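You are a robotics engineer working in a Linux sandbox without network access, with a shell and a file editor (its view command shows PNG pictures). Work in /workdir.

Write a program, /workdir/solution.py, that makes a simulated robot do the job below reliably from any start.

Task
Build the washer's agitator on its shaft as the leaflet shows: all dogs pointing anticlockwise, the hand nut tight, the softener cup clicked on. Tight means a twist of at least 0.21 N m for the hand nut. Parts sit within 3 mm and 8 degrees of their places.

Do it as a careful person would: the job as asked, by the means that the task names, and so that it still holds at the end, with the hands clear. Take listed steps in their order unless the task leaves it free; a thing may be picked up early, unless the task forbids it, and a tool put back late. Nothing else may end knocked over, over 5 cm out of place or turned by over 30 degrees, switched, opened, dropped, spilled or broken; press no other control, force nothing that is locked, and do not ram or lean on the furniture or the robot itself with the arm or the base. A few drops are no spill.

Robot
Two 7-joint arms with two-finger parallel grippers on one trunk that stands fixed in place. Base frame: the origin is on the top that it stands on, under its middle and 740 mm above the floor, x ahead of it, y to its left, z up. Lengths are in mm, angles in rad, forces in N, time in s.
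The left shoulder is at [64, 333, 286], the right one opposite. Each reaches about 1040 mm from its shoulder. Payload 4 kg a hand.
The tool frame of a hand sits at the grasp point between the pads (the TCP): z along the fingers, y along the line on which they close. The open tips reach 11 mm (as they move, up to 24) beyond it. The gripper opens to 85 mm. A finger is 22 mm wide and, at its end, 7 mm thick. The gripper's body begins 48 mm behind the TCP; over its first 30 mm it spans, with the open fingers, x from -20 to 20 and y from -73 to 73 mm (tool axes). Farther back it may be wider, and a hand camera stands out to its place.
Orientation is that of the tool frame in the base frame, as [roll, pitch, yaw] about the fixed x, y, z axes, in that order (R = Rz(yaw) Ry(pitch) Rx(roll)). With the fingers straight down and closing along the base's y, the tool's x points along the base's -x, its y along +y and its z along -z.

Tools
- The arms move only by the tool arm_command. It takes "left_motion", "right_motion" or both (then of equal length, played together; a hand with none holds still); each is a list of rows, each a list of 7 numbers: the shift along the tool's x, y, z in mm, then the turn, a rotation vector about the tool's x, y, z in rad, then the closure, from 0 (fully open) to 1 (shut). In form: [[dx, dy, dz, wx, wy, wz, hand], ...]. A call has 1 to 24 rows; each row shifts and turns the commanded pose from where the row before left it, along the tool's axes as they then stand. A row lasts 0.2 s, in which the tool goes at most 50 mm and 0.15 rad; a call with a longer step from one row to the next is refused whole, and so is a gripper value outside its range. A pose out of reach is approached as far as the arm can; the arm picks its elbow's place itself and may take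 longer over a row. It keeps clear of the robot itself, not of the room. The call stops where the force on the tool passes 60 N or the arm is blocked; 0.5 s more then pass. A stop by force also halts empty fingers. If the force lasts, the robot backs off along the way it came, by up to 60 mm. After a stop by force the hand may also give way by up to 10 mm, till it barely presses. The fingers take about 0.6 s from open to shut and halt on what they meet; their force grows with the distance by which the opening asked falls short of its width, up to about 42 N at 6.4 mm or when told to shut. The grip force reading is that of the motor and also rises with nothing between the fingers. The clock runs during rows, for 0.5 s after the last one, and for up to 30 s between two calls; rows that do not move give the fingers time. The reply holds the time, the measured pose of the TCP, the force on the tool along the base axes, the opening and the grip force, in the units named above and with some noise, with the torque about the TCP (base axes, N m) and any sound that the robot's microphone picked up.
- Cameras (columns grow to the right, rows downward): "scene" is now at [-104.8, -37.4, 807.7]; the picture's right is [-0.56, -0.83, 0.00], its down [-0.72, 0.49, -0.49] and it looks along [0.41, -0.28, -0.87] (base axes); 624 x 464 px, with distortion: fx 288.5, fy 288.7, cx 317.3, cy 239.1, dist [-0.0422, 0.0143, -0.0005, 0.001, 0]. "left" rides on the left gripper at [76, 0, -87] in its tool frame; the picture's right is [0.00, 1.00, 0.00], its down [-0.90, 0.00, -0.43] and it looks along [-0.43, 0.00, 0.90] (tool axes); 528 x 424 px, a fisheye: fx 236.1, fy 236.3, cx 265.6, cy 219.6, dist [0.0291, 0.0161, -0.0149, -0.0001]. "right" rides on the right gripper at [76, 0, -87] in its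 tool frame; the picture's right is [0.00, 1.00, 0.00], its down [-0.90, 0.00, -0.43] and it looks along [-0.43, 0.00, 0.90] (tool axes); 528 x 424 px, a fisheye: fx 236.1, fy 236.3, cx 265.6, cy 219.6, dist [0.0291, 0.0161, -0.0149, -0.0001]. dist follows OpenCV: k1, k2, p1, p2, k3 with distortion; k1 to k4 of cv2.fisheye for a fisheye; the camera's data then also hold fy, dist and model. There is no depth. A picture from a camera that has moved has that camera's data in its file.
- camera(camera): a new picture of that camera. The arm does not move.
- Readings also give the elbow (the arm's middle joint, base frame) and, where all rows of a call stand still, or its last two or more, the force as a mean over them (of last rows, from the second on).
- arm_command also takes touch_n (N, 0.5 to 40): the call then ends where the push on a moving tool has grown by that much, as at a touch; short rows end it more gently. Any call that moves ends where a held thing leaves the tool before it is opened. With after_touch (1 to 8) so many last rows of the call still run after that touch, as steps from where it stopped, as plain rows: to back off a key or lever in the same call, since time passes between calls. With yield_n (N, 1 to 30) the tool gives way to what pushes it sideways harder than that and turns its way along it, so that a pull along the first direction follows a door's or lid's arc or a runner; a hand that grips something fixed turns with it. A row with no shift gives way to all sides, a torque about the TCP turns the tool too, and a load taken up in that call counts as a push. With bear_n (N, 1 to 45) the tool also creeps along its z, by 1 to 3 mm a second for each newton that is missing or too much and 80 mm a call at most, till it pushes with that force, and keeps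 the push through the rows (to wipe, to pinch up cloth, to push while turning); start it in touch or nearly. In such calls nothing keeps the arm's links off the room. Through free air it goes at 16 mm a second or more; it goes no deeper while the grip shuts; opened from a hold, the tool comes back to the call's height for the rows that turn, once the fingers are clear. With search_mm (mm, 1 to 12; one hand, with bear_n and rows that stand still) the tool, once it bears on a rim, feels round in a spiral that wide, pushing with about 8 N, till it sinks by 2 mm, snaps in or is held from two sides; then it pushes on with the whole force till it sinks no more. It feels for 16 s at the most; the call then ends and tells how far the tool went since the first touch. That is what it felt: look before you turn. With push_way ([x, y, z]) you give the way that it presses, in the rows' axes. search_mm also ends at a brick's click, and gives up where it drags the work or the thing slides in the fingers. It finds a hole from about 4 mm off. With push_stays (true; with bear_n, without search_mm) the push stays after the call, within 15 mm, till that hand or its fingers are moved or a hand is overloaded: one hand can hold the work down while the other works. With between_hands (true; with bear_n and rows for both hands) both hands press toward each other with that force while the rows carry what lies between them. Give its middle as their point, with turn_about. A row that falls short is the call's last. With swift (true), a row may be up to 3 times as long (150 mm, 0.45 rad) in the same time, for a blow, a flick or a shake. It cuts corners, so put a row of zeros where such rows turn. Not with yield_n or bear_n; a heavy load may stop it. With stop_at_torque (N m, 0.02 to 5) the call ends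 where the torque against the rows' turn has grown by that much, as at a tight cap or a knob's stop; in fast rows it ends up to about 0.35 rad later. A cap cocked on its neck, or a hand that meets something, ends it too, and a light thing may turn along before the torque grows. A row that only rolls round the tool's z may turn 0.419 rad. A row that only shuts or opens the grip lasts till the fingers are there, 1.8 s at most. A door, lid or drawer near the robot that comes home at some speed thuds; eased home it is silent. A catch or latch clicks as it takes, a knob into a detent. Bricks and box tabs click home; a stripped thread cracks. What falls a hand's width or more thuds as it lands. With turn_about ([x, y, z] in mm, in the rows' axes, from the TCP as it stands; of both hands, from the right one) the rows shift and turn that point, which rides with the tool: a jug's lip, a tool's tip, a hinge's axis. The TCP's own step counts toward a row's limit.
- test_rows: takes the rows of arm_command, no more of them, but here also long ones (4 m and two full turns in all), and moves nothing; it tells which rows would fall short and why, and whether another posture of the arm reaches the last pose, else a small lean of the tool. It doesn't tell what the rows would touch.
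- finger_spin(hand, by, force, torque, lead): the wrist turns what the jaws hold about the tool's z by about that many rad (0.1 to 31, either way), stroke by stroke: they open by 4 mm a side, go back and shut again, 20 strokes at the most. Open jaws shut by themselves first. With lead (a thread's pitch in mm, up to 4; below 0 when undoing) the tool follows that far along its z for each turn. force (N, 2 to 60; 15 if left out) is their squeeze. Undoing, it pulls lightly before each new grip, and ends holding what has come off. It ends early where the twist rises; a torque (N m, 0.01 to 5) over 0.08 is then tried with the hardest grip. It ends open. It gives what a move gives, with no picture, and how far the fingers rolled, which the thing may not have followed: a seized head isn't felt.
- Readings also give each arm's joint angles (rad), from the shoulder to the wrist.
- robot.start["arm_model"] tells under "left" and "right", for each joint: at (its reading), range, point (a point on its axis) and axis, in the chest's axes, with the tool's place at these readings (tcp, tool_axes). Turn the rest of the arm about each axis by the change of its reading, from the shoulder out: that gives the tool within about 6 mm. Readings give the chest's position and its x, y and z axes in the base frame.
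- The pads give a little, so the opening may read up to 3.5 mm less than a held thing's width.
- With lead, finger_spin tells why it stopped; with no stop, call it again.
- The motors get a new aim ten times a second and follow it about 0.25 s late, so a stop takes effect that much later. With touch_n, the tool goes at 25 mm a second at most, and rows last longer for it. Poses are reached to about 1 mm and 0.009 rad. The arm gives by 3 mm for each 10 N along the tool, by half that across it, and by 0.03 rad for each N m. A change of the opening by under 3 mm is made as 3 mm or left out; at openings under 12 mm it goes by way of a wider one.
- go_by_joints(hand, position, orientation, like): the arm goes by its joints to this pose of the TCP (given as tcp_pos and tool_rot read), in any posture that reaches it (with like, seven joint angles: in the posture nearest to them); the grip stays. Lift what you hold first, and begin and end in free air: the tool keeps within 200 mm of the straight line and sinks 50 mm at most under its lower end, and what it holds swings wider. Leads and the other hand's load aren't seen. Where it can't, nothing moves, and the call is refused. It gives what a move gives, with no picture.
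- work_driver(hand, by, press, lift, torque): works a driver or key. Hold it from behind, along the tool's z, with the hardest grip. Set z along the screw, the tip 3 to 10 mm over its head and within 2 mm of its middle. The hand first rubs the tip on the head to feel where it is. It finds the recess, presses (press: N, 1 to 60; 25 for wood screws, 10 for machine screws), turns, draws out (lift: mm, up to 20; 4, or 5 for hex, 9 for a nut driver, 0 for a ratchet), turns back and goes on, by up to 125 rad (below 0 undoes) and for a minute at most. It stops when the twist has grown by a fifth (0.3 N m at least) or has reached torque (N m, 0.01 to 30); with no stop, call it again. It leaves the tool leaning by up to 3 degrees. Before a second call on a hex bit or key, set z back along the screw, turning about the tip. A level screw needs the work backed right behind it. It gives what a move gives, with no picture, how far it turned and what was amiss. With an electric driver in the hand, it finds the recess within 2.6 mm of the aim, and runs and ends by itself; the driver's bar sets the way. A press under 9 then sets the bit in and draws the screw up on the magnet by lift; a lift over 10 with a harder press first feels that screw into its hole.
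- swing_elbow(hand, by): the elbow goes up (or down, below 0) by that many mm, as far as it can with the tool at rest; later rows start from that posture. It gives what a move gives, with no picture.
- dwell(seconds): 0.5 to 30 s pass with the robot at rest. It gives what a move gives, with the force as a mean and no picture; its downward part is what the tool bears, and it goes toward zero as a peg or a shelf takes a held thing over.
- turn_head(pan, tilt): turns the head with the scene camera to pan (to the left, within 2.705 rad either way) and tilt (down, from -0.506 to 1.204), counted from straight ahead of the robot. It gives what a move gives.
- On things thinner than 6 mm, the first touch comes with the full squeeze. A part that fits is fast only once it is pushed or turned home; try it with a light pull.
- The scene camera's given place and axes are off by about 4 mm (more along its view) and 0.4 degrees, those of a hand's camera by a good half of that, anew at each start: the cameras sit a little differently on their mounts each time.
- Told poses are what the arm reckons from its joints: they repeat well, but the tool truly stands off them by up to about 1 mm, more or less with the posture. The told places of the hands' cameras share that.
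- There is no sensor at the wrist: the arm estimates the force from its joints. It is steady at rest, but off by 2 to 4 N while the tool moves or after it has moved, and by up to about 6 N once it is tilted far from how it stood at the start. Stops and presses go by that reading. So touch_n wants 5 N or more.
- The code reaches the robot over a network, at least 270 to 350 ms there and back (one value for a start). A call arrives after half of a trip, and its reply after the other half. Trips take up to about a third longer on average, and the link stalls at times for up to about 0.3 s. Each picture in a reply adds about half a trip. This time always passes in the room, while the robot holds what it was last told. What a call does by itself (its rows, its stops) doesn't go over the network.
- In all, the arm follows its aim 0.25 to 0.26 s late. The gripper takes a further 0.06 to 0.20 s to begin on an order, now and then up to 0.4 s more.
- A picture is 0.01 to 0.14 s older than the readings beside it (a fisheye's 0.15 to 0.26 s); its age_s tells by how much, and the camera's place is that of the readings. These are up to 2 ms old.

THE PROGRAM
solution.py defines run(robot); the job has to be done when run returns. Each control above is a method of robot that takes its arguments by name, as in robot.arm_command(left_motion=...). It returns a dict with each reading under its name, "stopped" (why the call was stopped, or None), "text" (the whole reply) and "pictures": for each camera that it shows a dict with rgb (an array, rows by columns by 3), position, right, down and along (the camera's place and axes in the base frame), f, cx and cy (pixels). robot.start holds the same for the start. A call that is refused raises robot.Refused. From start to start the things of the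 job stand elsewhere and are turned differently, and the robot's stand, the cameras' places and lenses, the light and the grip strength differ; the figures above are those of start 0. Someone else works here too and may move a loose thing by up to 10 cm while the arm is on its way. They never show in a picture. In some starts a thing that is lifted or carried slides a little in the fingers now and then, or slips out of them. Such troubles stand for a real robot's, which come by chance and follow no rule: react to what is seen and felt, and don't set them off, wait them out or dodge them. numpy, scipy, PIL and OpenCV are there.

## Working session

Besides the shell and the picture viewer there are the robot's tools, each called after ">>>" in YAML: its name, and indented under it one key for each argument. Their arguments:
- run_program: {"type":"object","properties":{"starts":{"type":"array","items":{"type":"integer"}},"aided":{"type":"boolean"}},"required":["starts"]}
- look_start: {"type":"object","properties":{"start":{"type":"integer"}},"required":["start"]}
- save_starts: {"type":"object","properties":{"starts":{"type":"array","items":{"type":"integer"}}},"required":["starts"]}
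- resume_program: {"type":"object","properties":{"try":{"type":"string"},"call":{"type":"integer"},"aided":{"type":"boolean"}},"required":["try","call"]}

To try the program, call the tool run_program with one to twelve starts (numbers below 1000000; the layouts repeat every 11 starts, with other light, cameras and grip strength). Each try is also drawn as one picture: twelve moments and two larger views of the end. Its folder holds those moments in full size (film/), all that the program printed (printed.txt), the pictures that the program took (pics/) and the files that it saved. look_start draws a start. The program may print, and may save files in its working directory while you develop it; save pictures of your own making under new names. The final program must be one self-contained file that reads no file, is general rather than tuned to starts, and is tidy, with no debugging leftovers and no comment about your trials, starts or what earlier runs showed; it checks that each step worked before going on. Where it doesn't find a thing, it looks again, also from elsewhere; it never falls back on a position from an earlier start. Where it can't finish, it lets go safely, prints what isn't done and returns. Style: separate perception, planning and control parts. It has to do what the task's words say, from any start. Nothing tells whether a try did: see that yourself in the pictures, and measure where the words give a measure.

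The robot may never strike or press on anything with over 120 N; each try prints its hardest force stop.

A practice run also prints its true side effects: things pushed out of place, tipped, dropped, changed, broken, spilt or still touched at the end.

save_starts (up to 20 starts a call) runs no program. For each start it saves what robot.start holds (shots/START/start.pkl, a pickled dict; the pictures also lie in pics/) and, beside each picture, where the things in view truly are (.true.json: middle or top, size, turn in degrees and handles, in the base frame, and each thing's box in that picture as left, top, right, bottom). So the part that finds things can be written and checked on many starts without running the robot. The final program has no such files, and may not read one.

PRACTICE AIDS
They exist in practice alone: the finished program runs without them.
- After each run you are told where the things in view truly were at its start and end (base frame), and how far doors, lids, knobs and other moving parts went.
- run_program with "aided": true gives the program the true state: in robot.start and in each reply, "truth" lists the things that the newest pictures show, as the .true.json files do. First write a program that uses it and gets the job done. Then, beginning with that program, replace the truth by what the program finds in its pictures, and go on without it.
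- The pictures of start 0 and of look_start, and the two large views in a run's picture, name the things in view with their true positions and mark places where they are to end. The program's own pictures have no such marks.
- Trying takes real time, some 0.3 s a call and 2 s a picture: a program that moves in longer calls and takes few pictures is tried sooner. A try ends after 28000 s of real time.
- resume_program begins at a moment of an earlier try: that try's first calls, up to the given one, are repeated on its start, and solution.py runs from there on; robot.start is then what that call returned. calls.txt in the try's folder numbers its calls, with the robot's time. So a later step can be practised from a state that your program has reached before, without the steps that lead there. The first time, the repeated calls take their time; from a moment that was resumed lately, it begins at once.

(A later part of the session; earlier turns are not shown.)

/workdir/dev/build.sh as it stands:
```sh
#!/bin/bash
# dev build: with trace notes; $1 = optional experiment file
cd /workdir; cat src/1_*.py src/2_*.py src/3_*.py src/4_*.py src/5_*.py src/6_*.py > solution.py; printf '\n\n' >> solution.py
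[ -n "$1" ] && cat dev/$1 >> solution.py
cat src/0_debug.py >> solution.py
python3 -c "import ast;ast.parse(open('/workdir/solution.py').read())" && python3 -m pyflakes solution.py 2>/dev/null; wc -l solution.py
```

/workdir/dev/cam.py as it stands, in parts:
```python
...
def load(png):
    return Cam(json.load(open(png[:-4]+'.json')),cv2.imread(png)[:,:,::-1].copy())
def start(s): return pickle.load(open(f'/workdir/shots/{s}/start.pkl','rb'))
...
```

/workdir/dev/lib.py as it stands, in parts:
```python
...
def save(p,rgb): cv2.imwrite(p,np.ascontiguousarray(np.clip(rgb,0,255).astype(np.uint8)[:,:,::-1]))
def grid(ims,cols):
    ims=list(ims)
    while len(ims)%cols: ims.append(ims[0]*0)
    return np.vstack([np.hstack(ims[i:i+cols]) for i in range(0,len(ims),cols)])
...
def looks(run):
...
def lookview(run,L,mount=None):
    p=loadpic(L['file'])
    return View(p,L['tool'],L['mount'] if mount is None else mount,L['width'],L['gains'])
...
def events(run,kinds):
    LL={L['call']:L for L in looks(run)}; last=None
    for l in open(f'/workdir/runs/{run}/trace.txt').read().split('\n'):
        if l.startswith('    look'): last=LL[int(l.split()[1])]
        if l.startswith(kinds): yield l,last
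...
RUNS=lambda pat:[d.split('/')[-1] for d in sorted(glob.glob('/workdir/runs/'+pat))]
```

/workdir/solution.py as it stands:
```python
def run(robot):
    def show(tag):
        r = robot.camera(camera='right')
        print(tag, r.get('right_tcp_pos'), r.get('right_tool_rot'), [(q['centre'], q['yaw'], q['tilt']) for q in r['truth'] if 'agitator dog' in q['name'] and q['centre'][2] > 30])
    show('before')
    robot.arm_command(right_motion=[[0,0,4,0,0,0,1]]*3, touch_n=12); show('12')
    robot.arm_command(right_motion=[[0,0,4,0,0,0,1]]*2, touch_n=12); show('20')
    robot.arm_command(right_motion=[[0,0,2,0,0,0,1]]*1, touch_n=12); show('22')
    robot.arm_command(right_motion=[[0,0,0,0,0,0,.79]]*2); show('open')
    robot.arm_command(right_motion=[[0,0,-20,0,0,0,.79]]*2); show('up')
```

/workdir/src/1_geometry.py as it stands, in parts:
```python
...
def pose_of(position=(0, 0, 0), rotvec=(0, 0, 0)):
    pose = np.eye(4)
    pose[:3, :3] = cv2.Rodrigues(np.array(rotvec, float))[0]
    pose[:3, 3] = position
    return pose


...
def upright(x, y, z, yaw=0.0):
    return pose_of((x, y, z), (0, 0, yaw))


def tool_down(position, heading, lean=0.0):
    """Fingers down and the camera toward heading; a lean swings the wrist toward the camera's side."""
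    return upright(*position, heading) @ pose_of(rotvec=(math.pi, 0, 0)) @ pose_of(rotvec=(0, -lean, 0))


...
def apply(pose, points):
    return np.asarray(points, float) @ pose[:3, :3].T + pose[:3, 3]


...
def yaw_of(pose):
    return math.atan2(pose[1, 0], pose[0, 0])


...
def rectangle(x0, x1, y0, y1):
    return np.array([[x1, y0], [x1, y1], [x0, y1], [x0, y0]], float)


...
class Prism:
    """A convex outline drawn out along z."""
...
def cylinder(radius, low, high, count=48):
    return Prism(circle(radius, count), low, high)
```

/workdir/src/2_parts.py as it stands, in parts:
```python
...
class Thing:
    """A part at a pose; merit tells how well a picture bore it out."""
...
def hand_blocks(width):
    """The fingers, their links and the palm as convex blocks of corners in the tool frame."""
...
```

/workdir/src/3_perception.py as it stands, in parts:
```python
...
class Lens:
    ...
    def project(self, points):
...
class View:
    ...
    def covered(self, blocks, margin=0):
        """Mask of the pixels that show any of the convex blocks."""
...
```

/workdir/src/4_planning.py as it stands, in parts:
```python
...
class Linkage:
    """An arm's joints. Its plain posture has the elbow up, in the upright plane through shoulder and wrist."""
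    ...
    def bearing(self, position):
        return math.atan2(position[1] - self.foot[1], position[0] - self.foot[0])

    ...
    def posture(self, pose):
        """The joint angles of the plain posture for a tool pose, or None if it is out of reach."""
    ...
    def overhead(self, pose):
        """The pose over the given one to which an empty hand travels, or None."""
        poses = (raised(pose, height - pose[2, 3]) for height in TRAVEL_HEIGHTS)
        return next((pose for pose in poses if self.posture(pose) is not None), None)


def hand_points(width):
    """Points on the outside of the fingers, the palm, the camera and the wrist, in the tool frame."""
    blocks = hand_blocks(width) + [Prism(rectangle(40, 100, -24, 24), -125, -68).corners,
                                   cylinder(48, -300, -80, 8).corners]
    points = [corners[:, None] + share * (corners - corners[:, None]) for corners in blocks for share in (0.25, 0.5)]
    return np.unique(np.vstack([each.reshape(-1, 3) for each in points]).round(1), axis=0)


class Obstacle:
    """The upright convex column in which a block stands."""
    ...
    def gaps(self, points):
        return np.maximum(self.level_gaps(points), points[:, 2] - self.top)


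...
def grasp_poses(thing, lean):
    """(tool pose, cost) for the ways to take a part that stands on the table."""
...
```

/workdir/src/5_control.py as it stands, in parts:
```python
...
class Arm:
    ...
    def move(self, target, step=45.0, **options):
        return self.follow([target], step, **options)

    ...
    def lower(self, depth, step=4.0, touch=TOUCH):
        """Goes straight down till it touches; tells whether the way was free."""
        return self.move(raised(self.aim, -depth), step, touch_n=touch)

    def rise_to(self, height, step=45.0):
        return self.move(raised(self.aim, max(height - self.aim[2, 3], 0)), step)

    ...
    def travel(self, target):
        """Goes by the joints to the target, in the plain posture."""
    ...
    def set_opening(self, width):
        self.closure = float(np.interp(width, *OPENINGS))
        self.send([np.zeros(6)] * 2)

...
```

```bash
cd /workdir; dev/build.sh; for d in runs/02[5-8]_*; do awk -v d=$d '/^grip/{g=$2" "$3} /^carry/{c=1} /left the tool/{print d, g, $1,$2,$3,$4,$5,$6}' $d/trace.txt; done; grep -v '^    ' runs/028_start52/trace.txt | tail -24 | head -12 | cut -c1-200;  grep -v '^    ' runs/028_start46/trace.txt | grep -A14 'SETBACK the part slipped' | cut -c1-200 | head -50
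```

```text
1635 solution.py
runs/025_start19 drive cam 160 r 286.2 [201.2, -250.0, 303.3]
runs/025_start21 auger [ 102 r 195.6 [183.0, -14.7, 364.6]
runs/026_start14 vaned base 55 r 107.1 [190.5, -618.6, 209.0]
runs/026_start14 dog [-0.32 201 r 370.5 [387.9, -18.2, 69.9]
runs/026_start14 dog [-0.41 274 r 502.3 [315.7, -72.4, 70.3]
runs/026_start16 dog [-0.23 499 r 1079.0 [229.1, -108.7, 45.3]
runs/026_start21 softener cup 363 r 840.0 [243.9, 55.2, 133.2]
runs/028_start46 vaned base 54 r 102.2 [195.1, -532.1, 195.0]
runs/028_start46 dog [-3.00e-01 348 r 627.7 [192.2, -20.2, 69.7]
runs/028_start47 hand nut 414 r 721.2 [318.0, -191.0, 111.7]
runs/028_start52 vaned base 58 r 108.3 [205.8, -543.9, 194.4]
carry [69, 69, 69, 69, 69, 69, 69, 69, 69, 69, 69, 69, 69, 69, 69, 93, 143, 177, 216, 230, 241, 251, 271, 271]
lowered dog [ 0.1  0.5 -0.3] 182.7 True
confirm dog [-0.   0.1 -0.2] 0.4 1.0
approach dog left [ 67.9 -63.   36.8] -95 43.4 False
not there [('softener cup', [122.0, 195.0], 0.86), ('retainer', [395.0, -463.0], 0.99), ('dog', [68.0, -62.0], 1.0), ('hand nut', [402.0, 169.0], 1.0)]
searched [('softener cup', [122.0, 195.0], 0.86), ('retainer', [395.0, -463.0], 0.99), ('hand nut', [402.0, 169.0], 1.0), ('dog', [68.0, -61.0], 0.76)]
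approach dog left [ 67.8 -62.4  36.8] -93 43.6 False
not there [('softener cup', [122.0, 195.0], 0.86), ('retainer', [395.0, -463.0], 0.99), ('hand nut', [402.0, 169.0], 1.0), ('dog', [68.0, -61.0], 0.76)]
searched [('softener cup', [122.0, 195.0], 0.86), ('retainer', [395.0, -463.0], 0.99), ('hand nut', [402.0, 169.0], 1.0), ('dog', [67.0, -61.0], 0.79)]
SETBACK no way was found to take the dog
SETBACK no way was found to take the dog
SETBACK no way was found to take the dog
SETBACK the part slipped out of the fingers
approach vaned base right [ 200.6 -530.8  174.3] -60 0.1 True
grip vaned base [  0.59   0.51 173.8 ] -60.9 0.76 moved [-0.16 -0.62]
carry [209, 209, 209, 209, 209, 209, 209, 209, 209, 209, 209, 209, 420, 420, 420, 420, 420, 420, 420, 420, 420, 420, 420, 429, 429]
lowered vaned base [ 0.4 -0.4 -0.2] 11.8 True
confirm vaned base [-0.4 -1.   1. ] 0.8 0.82
approach thrust ring right [ 379.2 -251.    21.8] 15 0.0 True
grip thrust ring [-3.40e-01  1.00e-02  2.17e+01] 14.9 0.87 moved [-0.8  -0.17]
carry [57, 81, 99, 99, 117, 117, 214, 268, 268, 268, 268, 268]
lowered thrust ring [-0.8 -0.1 75.3] 164.3 True
confirm thrust ring [ 0.5 -0.8  2.7] 0.0 0.93
approach auger right [282.8  -4.4 100.4] 60 0.1 True
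grip auger [ -0.68 -45.55  99.34] 60.0 0.8 moved [-1.23 -0.17]
carry [135, 135, 135, 135, 135, 135, 159, 177, 177, 177, 195, 195, 206, 291, 291, 345, 346, 346, 346, 346, 346, 346]
lowered auger [-0.2  0.   2.3] 99.3 False
--
SETBACK the part slipped out of the fingers
searched [('hand nut', [411.0, -347.0], 0.95), ('retainer', [367.0, -481.0], 0.98), ('softener cup', [140.0, 195.0], 0.86), ('dog', [169.0, 16.0], 0.59)]
approach dog right [162.2  15.6  34.5] 3 1.2 True
not there [('hand nut', [411.0, -347.0], 0.95), ('retainer', [367.0, -481.0], 0.98), ('softener cup', [140.0, 195.0], 0.86)]
searched [('hand nut', [411.0, -347.0], 0.95), ('retainer', [367.0, -481.0], 0.98), ('softener cup', [140.0, 195.0], 0.86)]
searched [('hand nut', [411.0, -347.0], 0.95), ('retainer', [367.0, -481.0], 0.98), ('softener cup', [140.0, 195.0], 0.86)]
searched [('hand nut', [411.0, -347.0], 0.95), ('retainer', [367.0, -481.0], 0.98), ('softener cup', [140.0, 195.0], 0.86)]
searched [('hand nut', [411.0, -347.0], 0.95), ('retainer', [367.0, -481.0], 0.98), ('softener cup', [140.0, 195.0], 0.86), ('dog', [167.0, 12.0], 0.66)]
approach dog right [174.1  13.5  34.5] 8 1.1 True
not there [('hand nut', [411.0, -347.0], 0.95), ('retainer', [367.0, -481.0], 0.98), ('softener cup', [139.0, 197.0], 0.81)]
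searched [('hand nut', [411.0, -347.0], 0.95), ('retainer', [367.0, -481.0], 0.98), ('softener cup', [139.0, 197.0], 0.81)]
searched [('hand nut', [411.0, -347.0], 0.95), ('retainer', [367.0, -481.0], 0.98), ('softener cup', [139.0, 197.0], 0.81), ('dog', [169.0, 21.0], 0.56)]
approach dog right [161.8  21.2  34.5] -2 1.3 True
not there [('hand nut', [411.0, -347.0], 0.95), ('retainer', [367.0, -481.0], 0.98), ('softener cup', [139.0, 197.0], 0.84)]
searched [('hand nut', [411.0, -347.0], 0.95), ('retainer', [367.0, -481.0], 0.98), ('softener cup', [139.0, 197.0], 0.84), ('dog', [169.0, 17.0], 0.6)]
```

View /workdir/runs/028_start52/film.png

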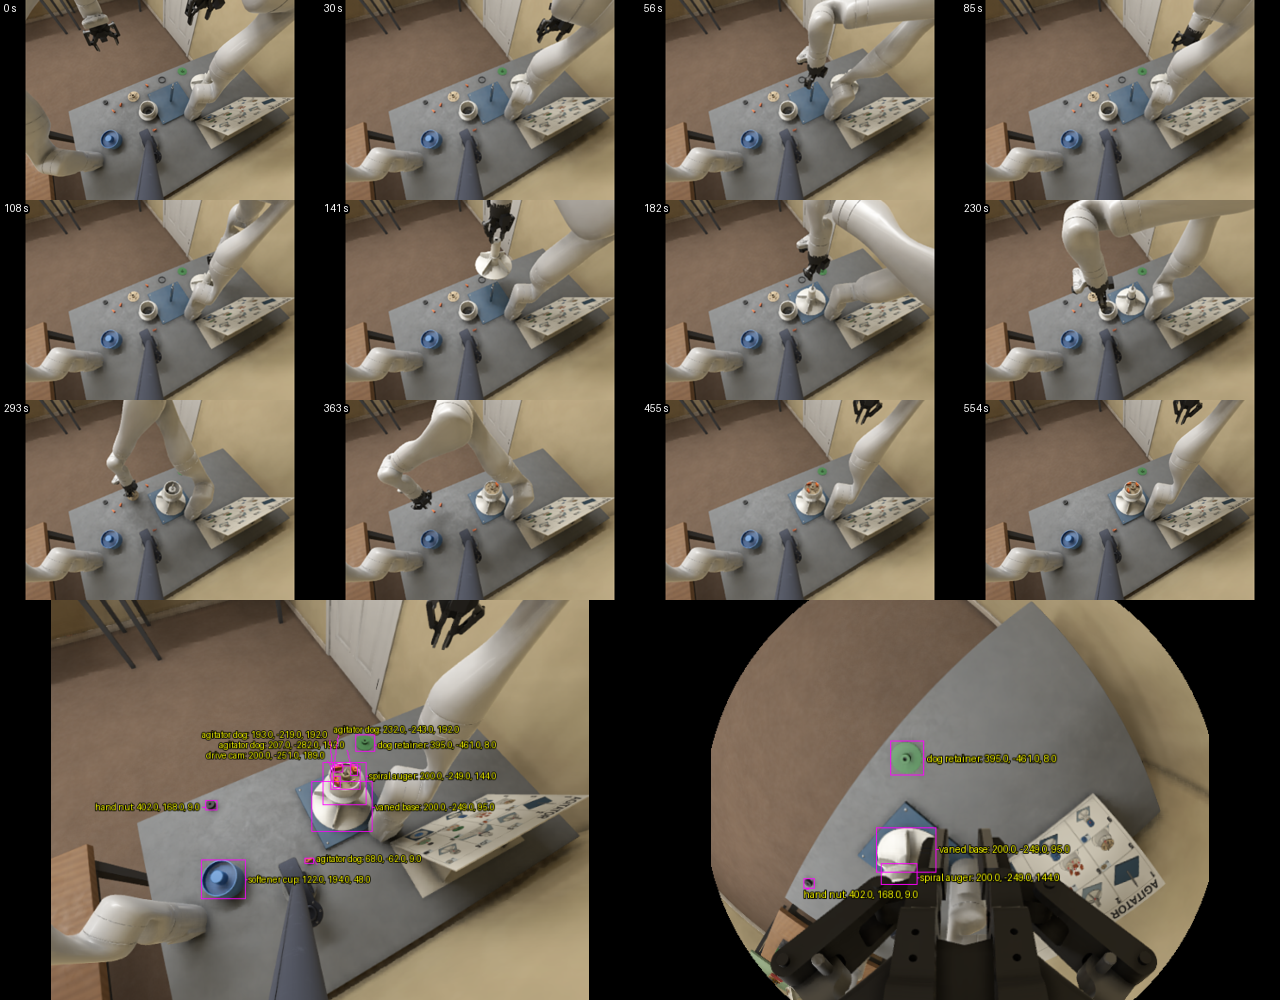

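```bash
cd /workdir/dev; cat > t27.py <<'E'
from lib import *
run='028_start52'
ims=[]
for l,L in events(run,'not there'):
    v=lookview(run,L); im=np.clip(v.rgb,0,255).astype(np.uint8).copy()
    for b in ROBOT_BLOCKS[:3]:
        m=v.covered([b]); cs,_=cv2.findContours(m,cv2.RETR_EXTERNAL,cv2.CHAIN_APPROX_NONE); cv2.drawContours(im,cs,-1,(255,0,0),1)
    ims.append(im)
for l,L in list(events(run,'searched'))[:2]:
    v=lookview(run,L); im=np.clip(v.rgb,0,255).astype(np.uint8).copy()
    for b in ROBOT_BLOCKS[:3]:
        m=v.covered([b]); cs,_=cv2.findContours(m,cv2.RETR_EXTERNAL,cv2.CHAIN_APPROX_NONE); cv2.drawContours(im,cs,-1,(255,0,0),1)
    ims.append(im)
save('../tmp/a.png',grid(ims[:4],2))
st=pickle.load(open('/workdir/shots/8/start.pkl','rb'))
LK={s:Linkage(st,s) for s in ('left','right')}
th=Thing(DOG,upright(68,-62,0,179*DEG)@pose_of(-DOG.middle*(1,1,0)))
for lean in (0,-.35,.35):
  for tool,c in grasp_poses(th,lean):
    pts=apply(tool,hand_points(20))
    print(lean,round(yaw_of(tool)/DEG),tool[:3,3].round(),[round(Obstacle(b).gaps(pts).min(),1) for b in ROBOT_BLOCKS],[LK[s].posture(tool) is not None for s in LK],[LK[s].overhead(tool) is not None for s in LK])
E
python3 t27.py
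```

```text
0 -91 [ 68. -55.  34.] [np.float64(-7.0), np.float64(-3.5), np.float64(5.6), np.float64(286.4), np.float64(124.9), np.float64(266.4), np.float64(104.9)] [True, False] [True, False]
0 -91 [ 68. -55.  38.] [np.float64(-7.0), np.float64(-0.0), np.float64(5.6), np.float64(286.4), np.float64(124.9), np.float64(266.4), np.float64(104.9)] [True, False] [True, False]
0 89 [ 68. -55.  34.] [np.float64(-7.0), np.float64(-15.5), np.float64(5.6), np.float64(234.3), np.float64(176.9), np.float64(214.3), np.float64(156.9)] [False, True] [False, True]
0 89 [ 68. -55.  38.] [np.float64(-7.0), np.float64(-12.0), np.float64(5.6), np.float64(234.3), np.float64(176.9), np.float64(214.3), np.float64(156.9)] [False, True] [False, True]
-0.35 -91 [ 68. -46.  37.] [np.float64(-16.3), np.float64(-27.1), np.float64(-1.3), np.float64(178.0), np.float64(162.6), np.float64(158.0), np.float64(142.6)] [True, False] [True, False]
-0.35 -91 [ 68. -46.  40.] [np.float64(-16.3), np.float64(-25.5), np.float64(-1.3), np.float64(178.0), np.float64(162.6), np.float64(158.0), np.float64(142.6)] [True, False] [True, False]
-0.35 89 [ 68. -63.  37.] [np.float64(3.7), np.float64(2.4), np.float64(19.3), np.float64(272.1), np.float64(68.8), np.float64(252.1), np.float64(48.8)] [False, False] [False, True]
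-0.35 89 [ 68. -63.  40.] [np.float64(3.7), np.float64(5.0), np.float64(19.3), np.float64(272.1), np.float64(68.8), np.float64(252.1), np.float64(48.8)] [False, False] [False, True]
0.35 -91 [ 68. -63.  37.] [np.float64(3.7), np.float64(12.2), np.float64(19.3), np.float64(324.2), np.float64(68.8), np.float64(304.2), np.float64(48.8)] [True, False] [True, False]
0.35 -91 [ 68. -63.  40.] [np.float64(3.7), np.float64(12.2), np.float64(19.3), np.float64(324.2), np.float64(68.8), np.float64(304.2), np.float64(48.8)] [True, False] [True, False]
0.35 89 [ 68. -46.  37.] [np.float64(-16.3), np.float64(-27.1), np.float64(-1.3), np.float64(178.0), np.float64(214.7), np.float64(158.0), np.float64(194.7)] [False, True] [False, True]
0.35 89 [ 68. -46.  40.] [np.float64(-16.3), np.float64(-25.5), np.float64(-1.3), np.float64(178.0), np.float64(214.7), np.float64(158.0), np.float64(194.7)] [False, True] [False, True]
```

View /workdir/tmp/a.png

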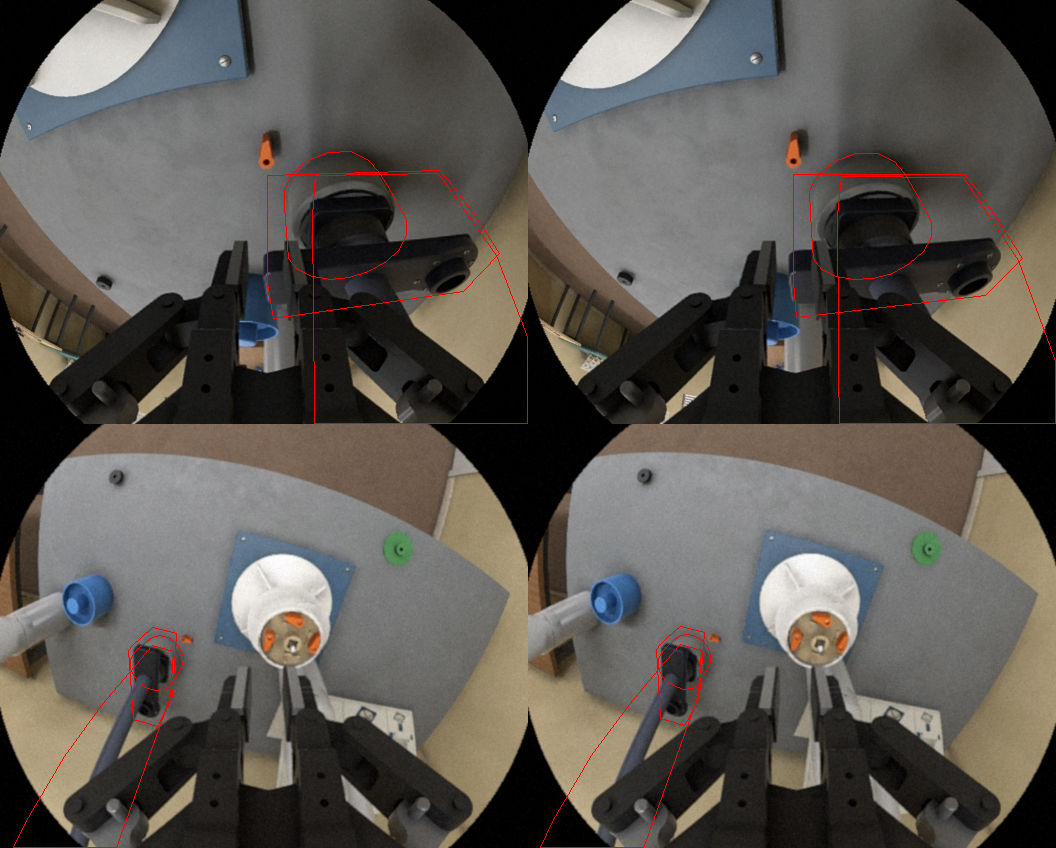

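```bash
cd /workdir/dev; cat > t28.py <<'E'
from lib import *
import sys
def wire(v,prisms,c,r,size=520):
    p=v.lens.project(np.array([c],float))[0]; half=max(12,np.abs(v.lens.project(np.array(c)+r*np.r_[np.eye(3),-np.eye(3)])-p).max()); k=size/2/half
    im=cv2.warpAffine(np.clip(255*(v.rgb/255)**.55,0,255).astype(np.uint8),np.array([[k,0,size/2-k*p[0]],[0,k,size/2-k*p[1]]]),(size,size),flags=cv2.INTER_CUBIC)
    for (pr,pose),col in zip(prisms,[(255,0,0),(0,255,0),(0,0,255),(255,255,0),(255,0,255),(0,255,255)]*3):
        for z in (pr.low,pr.high):
            o=pr.outline; o=np.vstack([a+(b-a)*s for a,b in zip(o,np.roll(o,-1,0)) for s in np.linspace(0,1,8)])
            px=(v.lens.project(apply(pose,np.c_[o,np.full(len(o),z)]))-p)*k+size/2
            cv2.polylines(im,[(px*16).astype(np.int32)],True,col,1,16,4)
    return im
if __name__=='__main__':
    C=[]
    for run in RUNS('02[5-8]*'):
        for L in looks(run):
            cam=L['tool']@L['mount']; d=np.array([0,0,50])-cam[:3,3]; n=np.linalg.norm(d)
            if d@cam[:3,2]/n>.6 and n<330 and (d@cam[:3,1])/n<.25: C.append((n,run,L,np.round(cam[:3,3])))
    C.sort(key=lambda c:c[0]); out=[]
    for c in C:
        if all(np.linalg.norm(c[3]-o[3])>70 for o in out): out.append(c)
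    I=np.eye(4)
    P=[(cylinder(45,0,8),I),(cylinder(33,8,85),I),(Prism(rectangle(-122,68,-24,24),100,112),I)]
    print([(o[1],o[3]) for o in out[:6]])
    save('../tmp/a.png',grid([wire(lookview(o[1],o[2]),P,(0,0,60),110) for o in out[:6]],3))
E
python3 t28.py
```

```text
[('027_start18', array([ 50., 111., 224.])), ('027_start18', array([112.,  56., 224.])), ('026_start19', array([169.,   5., 182.])), ('026_start19', array([  58., -162.,  193.])), ('027_start12', array([198.,  71., 185.])), ('025_start17', array([ 185., -102.,  189.]))]
```

View /workdir/tmp/a.png

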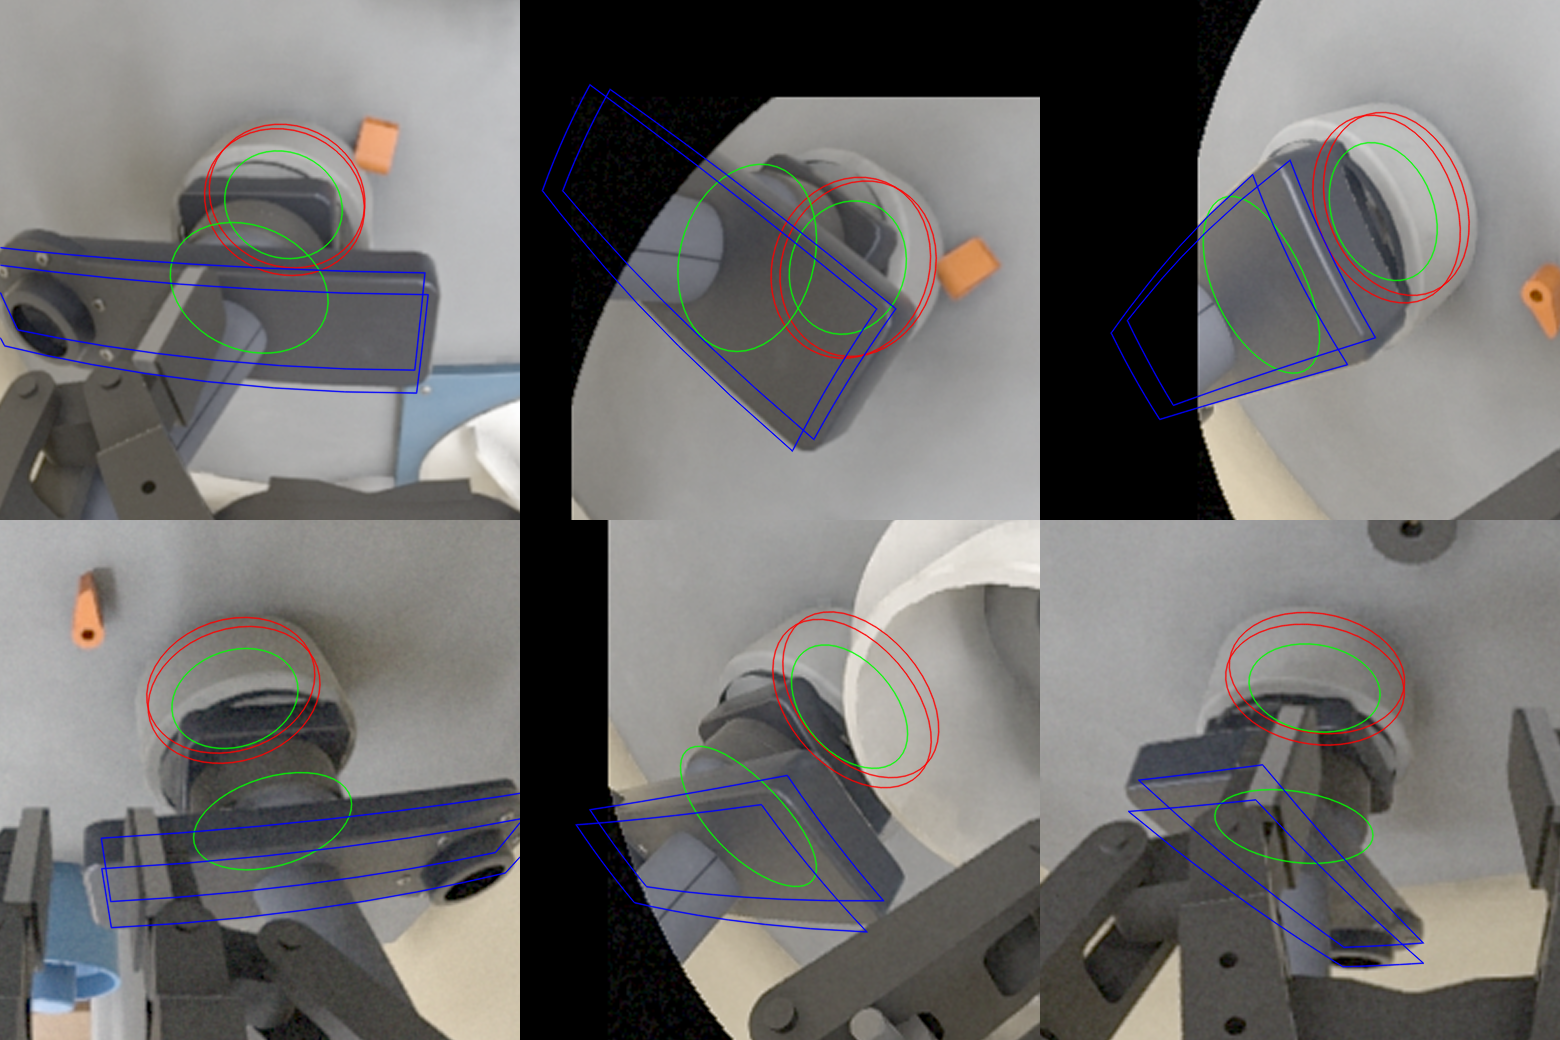

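```bash
cd /workdir; cat > dev/x_lean.py <<'E'
def run(robot):
    arm = Arm.__new__(Arm); arm.robot = robot; arm.side = 'right'
    import pickle
    arm.linkage = LINK; arm.reading = robot.dwell(seconds=0.5); arm.aim = arm.pose; arm.closure = 0
    place = np.array([340., 200, 0]); b = arm.linkage.bearing(place)
    arm.travel(tool_down(place + UP * 300, b)); arm.set_opening(28)
    for lean in (0, -50, -60, -66, -70, -74, -78, -84, 25, 35, 45, 52):
        t = tool_down(place + UP * 70, b, lean * DEG)
        ok = arm.move(t); arm.lower(80, 3, 6)
        z = arm.pose[2, 3]; pts = apply(arm.pose, hand_points(28)); f = apply(arm.pose, hand_blocks(28)[0])
        print(lean, ok, 'tcp', round(z, 1), 'model low', pts[:, 2].min().round(1), 'finger low', f[:, 2].min().round(1), 'F', arm.force, 'M', arm.reading['right_moment'], np.round(arm.reading['right_joint angles'], 2), LINK.posture(t) is not None and LINK.posture(arm.aim).round(2))
        arm.rise_to(70)
E
python3 - <<'E'
import pickle
st=pickle.load(open('/workdir/shots/6/start.pkl','rb'))
d={k:st[k] for k in ('arm_model','chest position','chest axes')}
import numpy as np
def conv(x):
    if isinstance(x,dict): return {k:conv(v) for k,v in x.items()}
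    if isinstance(x,np.ndarray): return x.tolist()
    return x
open('/workdir/dev/x_lean.py','a').write('LINK = Linkage(%r, "right")\n'%conv(d))
print(conv(d)['arm_model']['right'])
E
dev/build.sh x_lean.py
```

```text
{'at': [-1.16728, -0.2625, -0.56793, 1.40953, -0.15062, 1.95093, -2.58379], 'range': [[-3.05433, 3.05433], [-2.19911, 2.19911], [-3.05433, 3.05433], [0.03491, 2.53073], [-3.05433, 3.05433], [-2.04204, 2.04204], [-3.05433, 3.05433]], 'point': [[60.0, -330.0, -128.3], [55.1, -332.1, 0.0], [27.8, -284.4, 203.2], [10.0, -229.1, 405.5], [177.7, -326.5, 481.9], [261.2, -378.5, 521.2], [261.3, -378.4, 353.8]], 'axis': [[0.0, 0.0, 1.0], [0.9197, 0.3926, 0.0], [0.1019, -0.2386, -0.9658], [0.5714, 0.8087, -0.1395], [-0.7874, 0.4924, -0.371], [0.5303, 0.8478, -0.0002], [0.0001, 0.0001, 1.0]], 'slides': [False, False, False, False, False, False, False], 'tcp': [261.3, -378.4, 211.7], 'tool_axes': [[-1.0, 0.0011, 0.0001], [0.0011, 1.0, -0.0001], [-0.0001, -0.0001, -1.0]]}
1648 solution.py
```

>>> resume_program:
  try: "028_start50"
  call: 390

```text
start 50: the program ran to its end; ended at 967 s after 39 calls; force stops 0; side effects: agitator cup is still touched; picture: runs/030_start50/film.png
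truly, at the start (base frame, mm): vaned base middle [197.0, -617.0, 83.0], turned -38.0 degrees; thrust ring middle [399.0, -327.0, 4.0], turned 79.0 degrees; spiral auger middle [60.0, 146.0, 47.0], turned 24.0 degrees; drive cam middle [312.0, -41.0, 12.0], turned -152.0 degrees; agitator dog middle [393.0, -179.0, 9.0], turned -138.0 degrees; agitator dog middle [406.0, -39.0, 9.0], turned -32.0 degrees; agitator dog middle [379.0, -224.0, 9.0], turned 121.0 degrees; agitator dog middle [318.0, 133.0, 9.0], turned -94.0 degrees; dog retainer middle [406.0, -446.0, 8.0], turned -12.0 degrees; hand nut middle [82.0, -74.0, 9.0], turned -141.0 degrees; softener cup middle [221.0, 105.0, 48.0], turned -10.0 degrees
truly, at the end (base frame, mm): vaned base middle [200.0, -250.0, 95.0], turned 90.0 degrees; thrust ring middle [201.0, -250.0, 93.0], turned 109.0 degrees; spiral auger middle [201.0, -250.0, 144.0], turned -36.0 degrees; drive cam middle [200.0, -250.0, 189.0], turned -180.0 degrees; agitator dog middle [169.0, -258.0, 192.0], turned 179.0 degrees; agitator dog middle [207.0, -281.0, 192.0], turned -90.0 degrees; agitator dog middle [193.0, -219.0, 192.0], turned 91.0 degrees; agitator dog middle [232.0, -242.0, 192.0], turned 1.0 degrees; dog retainer middle [200.0, -250.0, 209.0], turned 33.0 degrees; hand nut middle [200.0, -250.0, 226.0], turned -132.0 degrees; softener cup middle [201.0, -250.0, 232.0], turned -55.0 degrees
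0 True tcp 23.8 model low -0.1 finger low -0.1 F [-1.4 -0.2  0.7] M [0.08, -0.16, -0.13] [ 1.08  0.98 -0.02  1.24  0.02  0.93 -0.02] [ 1.08  0.97  0.    1.24 -0.    0.93  0.  ]
-50 True tcp 23.3 model low -0.5 finger low -0.5 F [-0.6 -1.3  1.4] M [0.18, -0.12, -0.17] [ 1.1   0.94  0.03  2.13  0.01 -0.8  -0.03] [ 1.08  0.93  0.    2.13  0.   -0.8  -0.  ]
-60 True tcp 21.2 model low -0.4 finger low -0.4 F [-0.9 -0.1  0.8] M [0.11, -0.2, -0.34] [ 1.1   1.07  0.02  2.19  0.   -1.16 -0.01] [ 1.08  1.07  0.    2.19  0.   -1.17  0.  ]
-66 True tcp 19.5 model low -0.2 finger low -0.2 F [-0.3 -0.6  1.3] M [0.21, -0.02, -0.32] [ 1.09  1.17  0.01  2.2   0.   -1.38 -0.  ] [ 1.08  1.16  0.    2.2   0.   -1.38  0.  ]
-70 True tcp 21.0 model low 2.5 finger low 2.5 F [-0.6 -0.7  0.6] M [0.18, -0.06, -0.4] [ 1.08  1.22 -0.    2.2   0.   -1.5   0.  ] [ 1.08  1.22  0.    2.2   0.   -1.5   0.  ]
-74 True tcp 44.3 model low 19.1 finger low 27.4 F [ 0.2  0.4 -0.2] M [0.33, -0.05, -0.31] [ 1.08  1.23 -0.02  2.21 -0.01 -1.61  0.02] [ 1.1   1.23  0.    2.21 -0.02 -1.61 -0.01]
-78 True tcp 70.9 model low 38.8 finger low 55.6 F [ 0.2 -1.6 -0.2] M [0.38, -0.22, -0.05] [ 1.08  1.23 -0.03  2.23 -0.01 -1.7   0.03] [ 1.1   1.22  0.    2.23 -0.02 -1.69 -0.01]
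-84 False tcp 88.7 model low 50.8 finger low 74.9 F [-1.4 -0.5 -0.9] M [0.41, -0.09, -0.38] [ 1.09  1.24 -0.05  2.23 -0.04 -1.77  0.04] [ 1.14  1.23  0.    2.23 -0.06 -1.77 -0.02]
25 False tcp 68.7 model low 42.3 finger low 42.3 F [-0.4 -1.3 -0.5] M [0.15, -0.13, 0.0] [ 1.11  1.29  0.13  0.43 -0.11  1.79  0.03] False
35 False tcp 61.6 model low 35.2 finger low 35.2 F [-1.2 -0.1 -0.3] M [0.06, -0.13, 0.17] [ 1.11  1.29  0.13  0.44 -0.1   1.76  0.03] False
45 False tcp 56.5 model low 30.1 finger low 30.1 F [-1.2 -0.8  0.2] M [0.08, -0.13, -0.12] [ 1.12  1.3   0.12  0.43 -0.1   1.74  0.03] False
52 False tcp 52.3 model low 25.9 finger low 25.9 F [-0.3 -1.3 -0.6] M [0.22, -0.01, -0.04] [ 1.12  1.3   0.12  0.44 -0.1   1.72  0.02] False
calls 39
```

View /workdir/runs/030_start50/film.png

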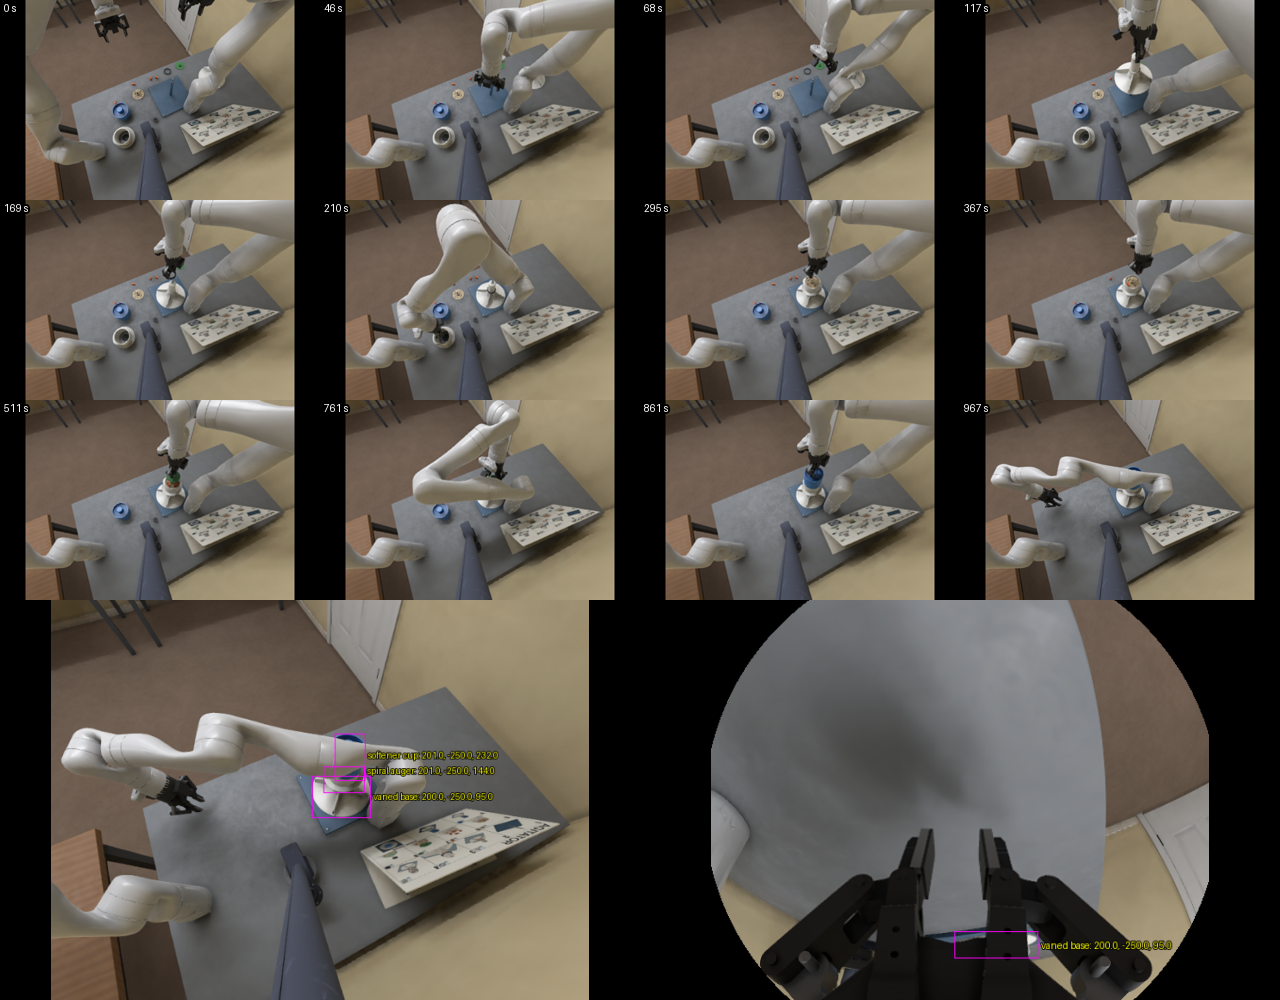

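```bash
cd /workdir; python3 - <<'E'
s=open('dev/x_lean.py').read()
s=s.replace("arm.side = 'right'","arm.side = 'left'").replace('"right")','"left")').replace("right_moment","left_moment").replace("right_joint","left_joint").replace("[340., 200, 0]","[400., -110, 0]").replace("(0, -50, -60, -66, -70, -74, -78, -84, 25, 35, 45, 52)","(0, -60, -66, -70, -73, -76, -80, -85)").replace("UP * 70, b, lean","UP * 60, b, lean").replace("rise_to(70)","rise_to(60)")
s=s.replace("LINK = ","""    place = np.array([330., 100, 0]); b = arm.linkage.bearing(place); arm.rise_to(200); arm.go(tool_down(place + UP * 200, b))
    for lean in (25, 35, 42, 50):
        t = tool_down(place + UP * 70, b, lean * DEG)
        ok = arm.move(t); arm.lower(80, 3, 6)
        z = arm.pose[2, 3]; pts = apply(arm.pose, hand_points(28)); f = apply(arm.pose, hand_blocks(28)[0])
        print(lean, ok, 'tcp', round(z, 1), 'model low', pts[:, 2].min().round(1), 'finger low', f[:, 2].min().round(1), np.round(arm.reading['left_joint angles'], 2))
        arm.rise_to(70)
LINK = """)
open('dev/x_lean.py','w').write(s)
E
dev/build.sh x_lean.py
```

```text
1655 solution.py
```

>>> resume_program:
  try: "028_start50"
  call: 390

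```text
start 50: the program crashed; ended at 939 s after 29 calls; force stops 0; side effects: none; picture: runs/031_start50/film.png
truly, at the start (base frame, mm): vaned base middle [197.0, -617.0, 83.0], turned -38.0 degrees; thrust ring middle [399.0, -327.0, 4.0], turned 79.0 degrees; spiral auger middle [60.0, 146.0, 47.0], turned 24.0 degrees; drive cam middle [312.0, -41.0, 12.0], turned -152.0 degrees; agitator dog middle [393.0, -179.0, 9.0], turned -138.0 degrees; agitator dog middle [406.0, -39.0, 9.0], turned -32.0 degrees; agitator dog middle [379.0, -224.0, 9.0], turned 121.0 degrees; agitator dog middle [318.0, 133.0, 9.0], turned -94.0 degrees; dog retainer middle [406.0, -446.0, 8.0], turned -12.0 degrees; hand nut middle [82.0, -74.0, 9.0], turned -141.0 degrees; softener cup middle [221.0, 105.0, 48.0], turned -10.0 degrees
truly, at the end (base frame, mm): vaned base middle [200.0, -250.0, 95.0], turned 90.0 degrees; spiral auger middle [200.0, -250.0, 144.0], turned -36.0 degrees; softener cup middle [200.0, -250.0, 232.0], turned -55.0 degrees
0 True tcp 24.0 model low 0.0 finger low 0.1 F [ 0.2 -0.3  1.1] M [0.3, 0.13, 0.17] [ 0.9   0.9  -0.02  1.43  0.03  0.82 -0.02] [0.91 0.89 0.   1.44 0.   0.81 0.  ]
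-60 True tcp 21.5 model low -0.0 finger low 0.0 F [-1.2 -1.2 -1.2] M [0.16, 0.01, 0.18] [ 0.93  1.09  0.02  2.33  0.01 -1.32 -0.02] [ 0.91  1.09  0.    2.32  0.   -1.32  0.  ]
-66 True tcp 19.8 model low 0.1 finger low 0.1 F [-2.2 -2.1  1.6] M [0.58, 0.35, 0.37] [ 0.92  1.21  0.02  2.33  0.   -1.55 -0.01] [ 0.91  1.2   0.    2.33  0.   -1.54  0.  ]
-70 True tcp 21.8 model low 3.2 finger low 3.2 F [-1.2 -1.5  1.6] M [0.57, 0.39, 0.17] [ 0.92  1.27  0.01  2.32  0.   -1.67 -0.01] [ 0.91  1.27  0.    2.32  0.   -1.67  0.  ]
-73 True tcp 26.4 model low 4.1 finger low 8.9 F [-2.2  0.5  1.2] M [0.59, 0.29, -0.07] [ 0.91  1.31  0.    2.32  0.01 -1.75  0.  ] [ 0.91  1.31  0.    2.32  0.01 -1.76  0.  ]
-76 True tcp 31.3 model low 4.3 finger low 14.8 F [-2.5 -2.5 -0.2] M [0.43, 0.31, 0.29] [ 0.9   1.34  0.    2.31  0.01 -1.83  0.01] [ 0.91  1.34  0.    2.31  0.01 -1.84  0.  ]
-80 True tcp 38.4 model low 5.0 finger low 23.4 F [-1.6 -1.6 -1.4] M [0.23, 0.07, 0.26] [ 0.9   1.39 -0.    2.29  0.02 -1.94  0.01] [ 0.91  1.39  0.    2.3   0.01 -1.94  0.  ]
-85 True tcp 45.5 model low 5.1 finger low 32.4 F [-3.4 -2.6  0. ] M [0.53, 0.33, 0.22] [ 0.82  1.45 -0.09  2.26  0.08 -2.04  0.14] False
Traceback (most recent call last):
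  File "solution.py", line 1653, in run
    try: _run(Counted(robot))
         ~~~~^^^^^^^^^^^^^^^^
  File "solution.py", line 1620, in run
    place = np.array([330., 100, 0]); b = arm.linkage.bearing(place); arm.rise_to(200); arm.go(tool_down(place + UP * 200, b))
                                                                                        ~~~~~~^^^^^^^^^^^^^^^^^^^^^^^^^^^^^^^^
  File "solution.py", line 1097, in go
    raise Setback("the arm did not get where it was sent")
<run_path>.Setback: the arm did not get where it was sent
```

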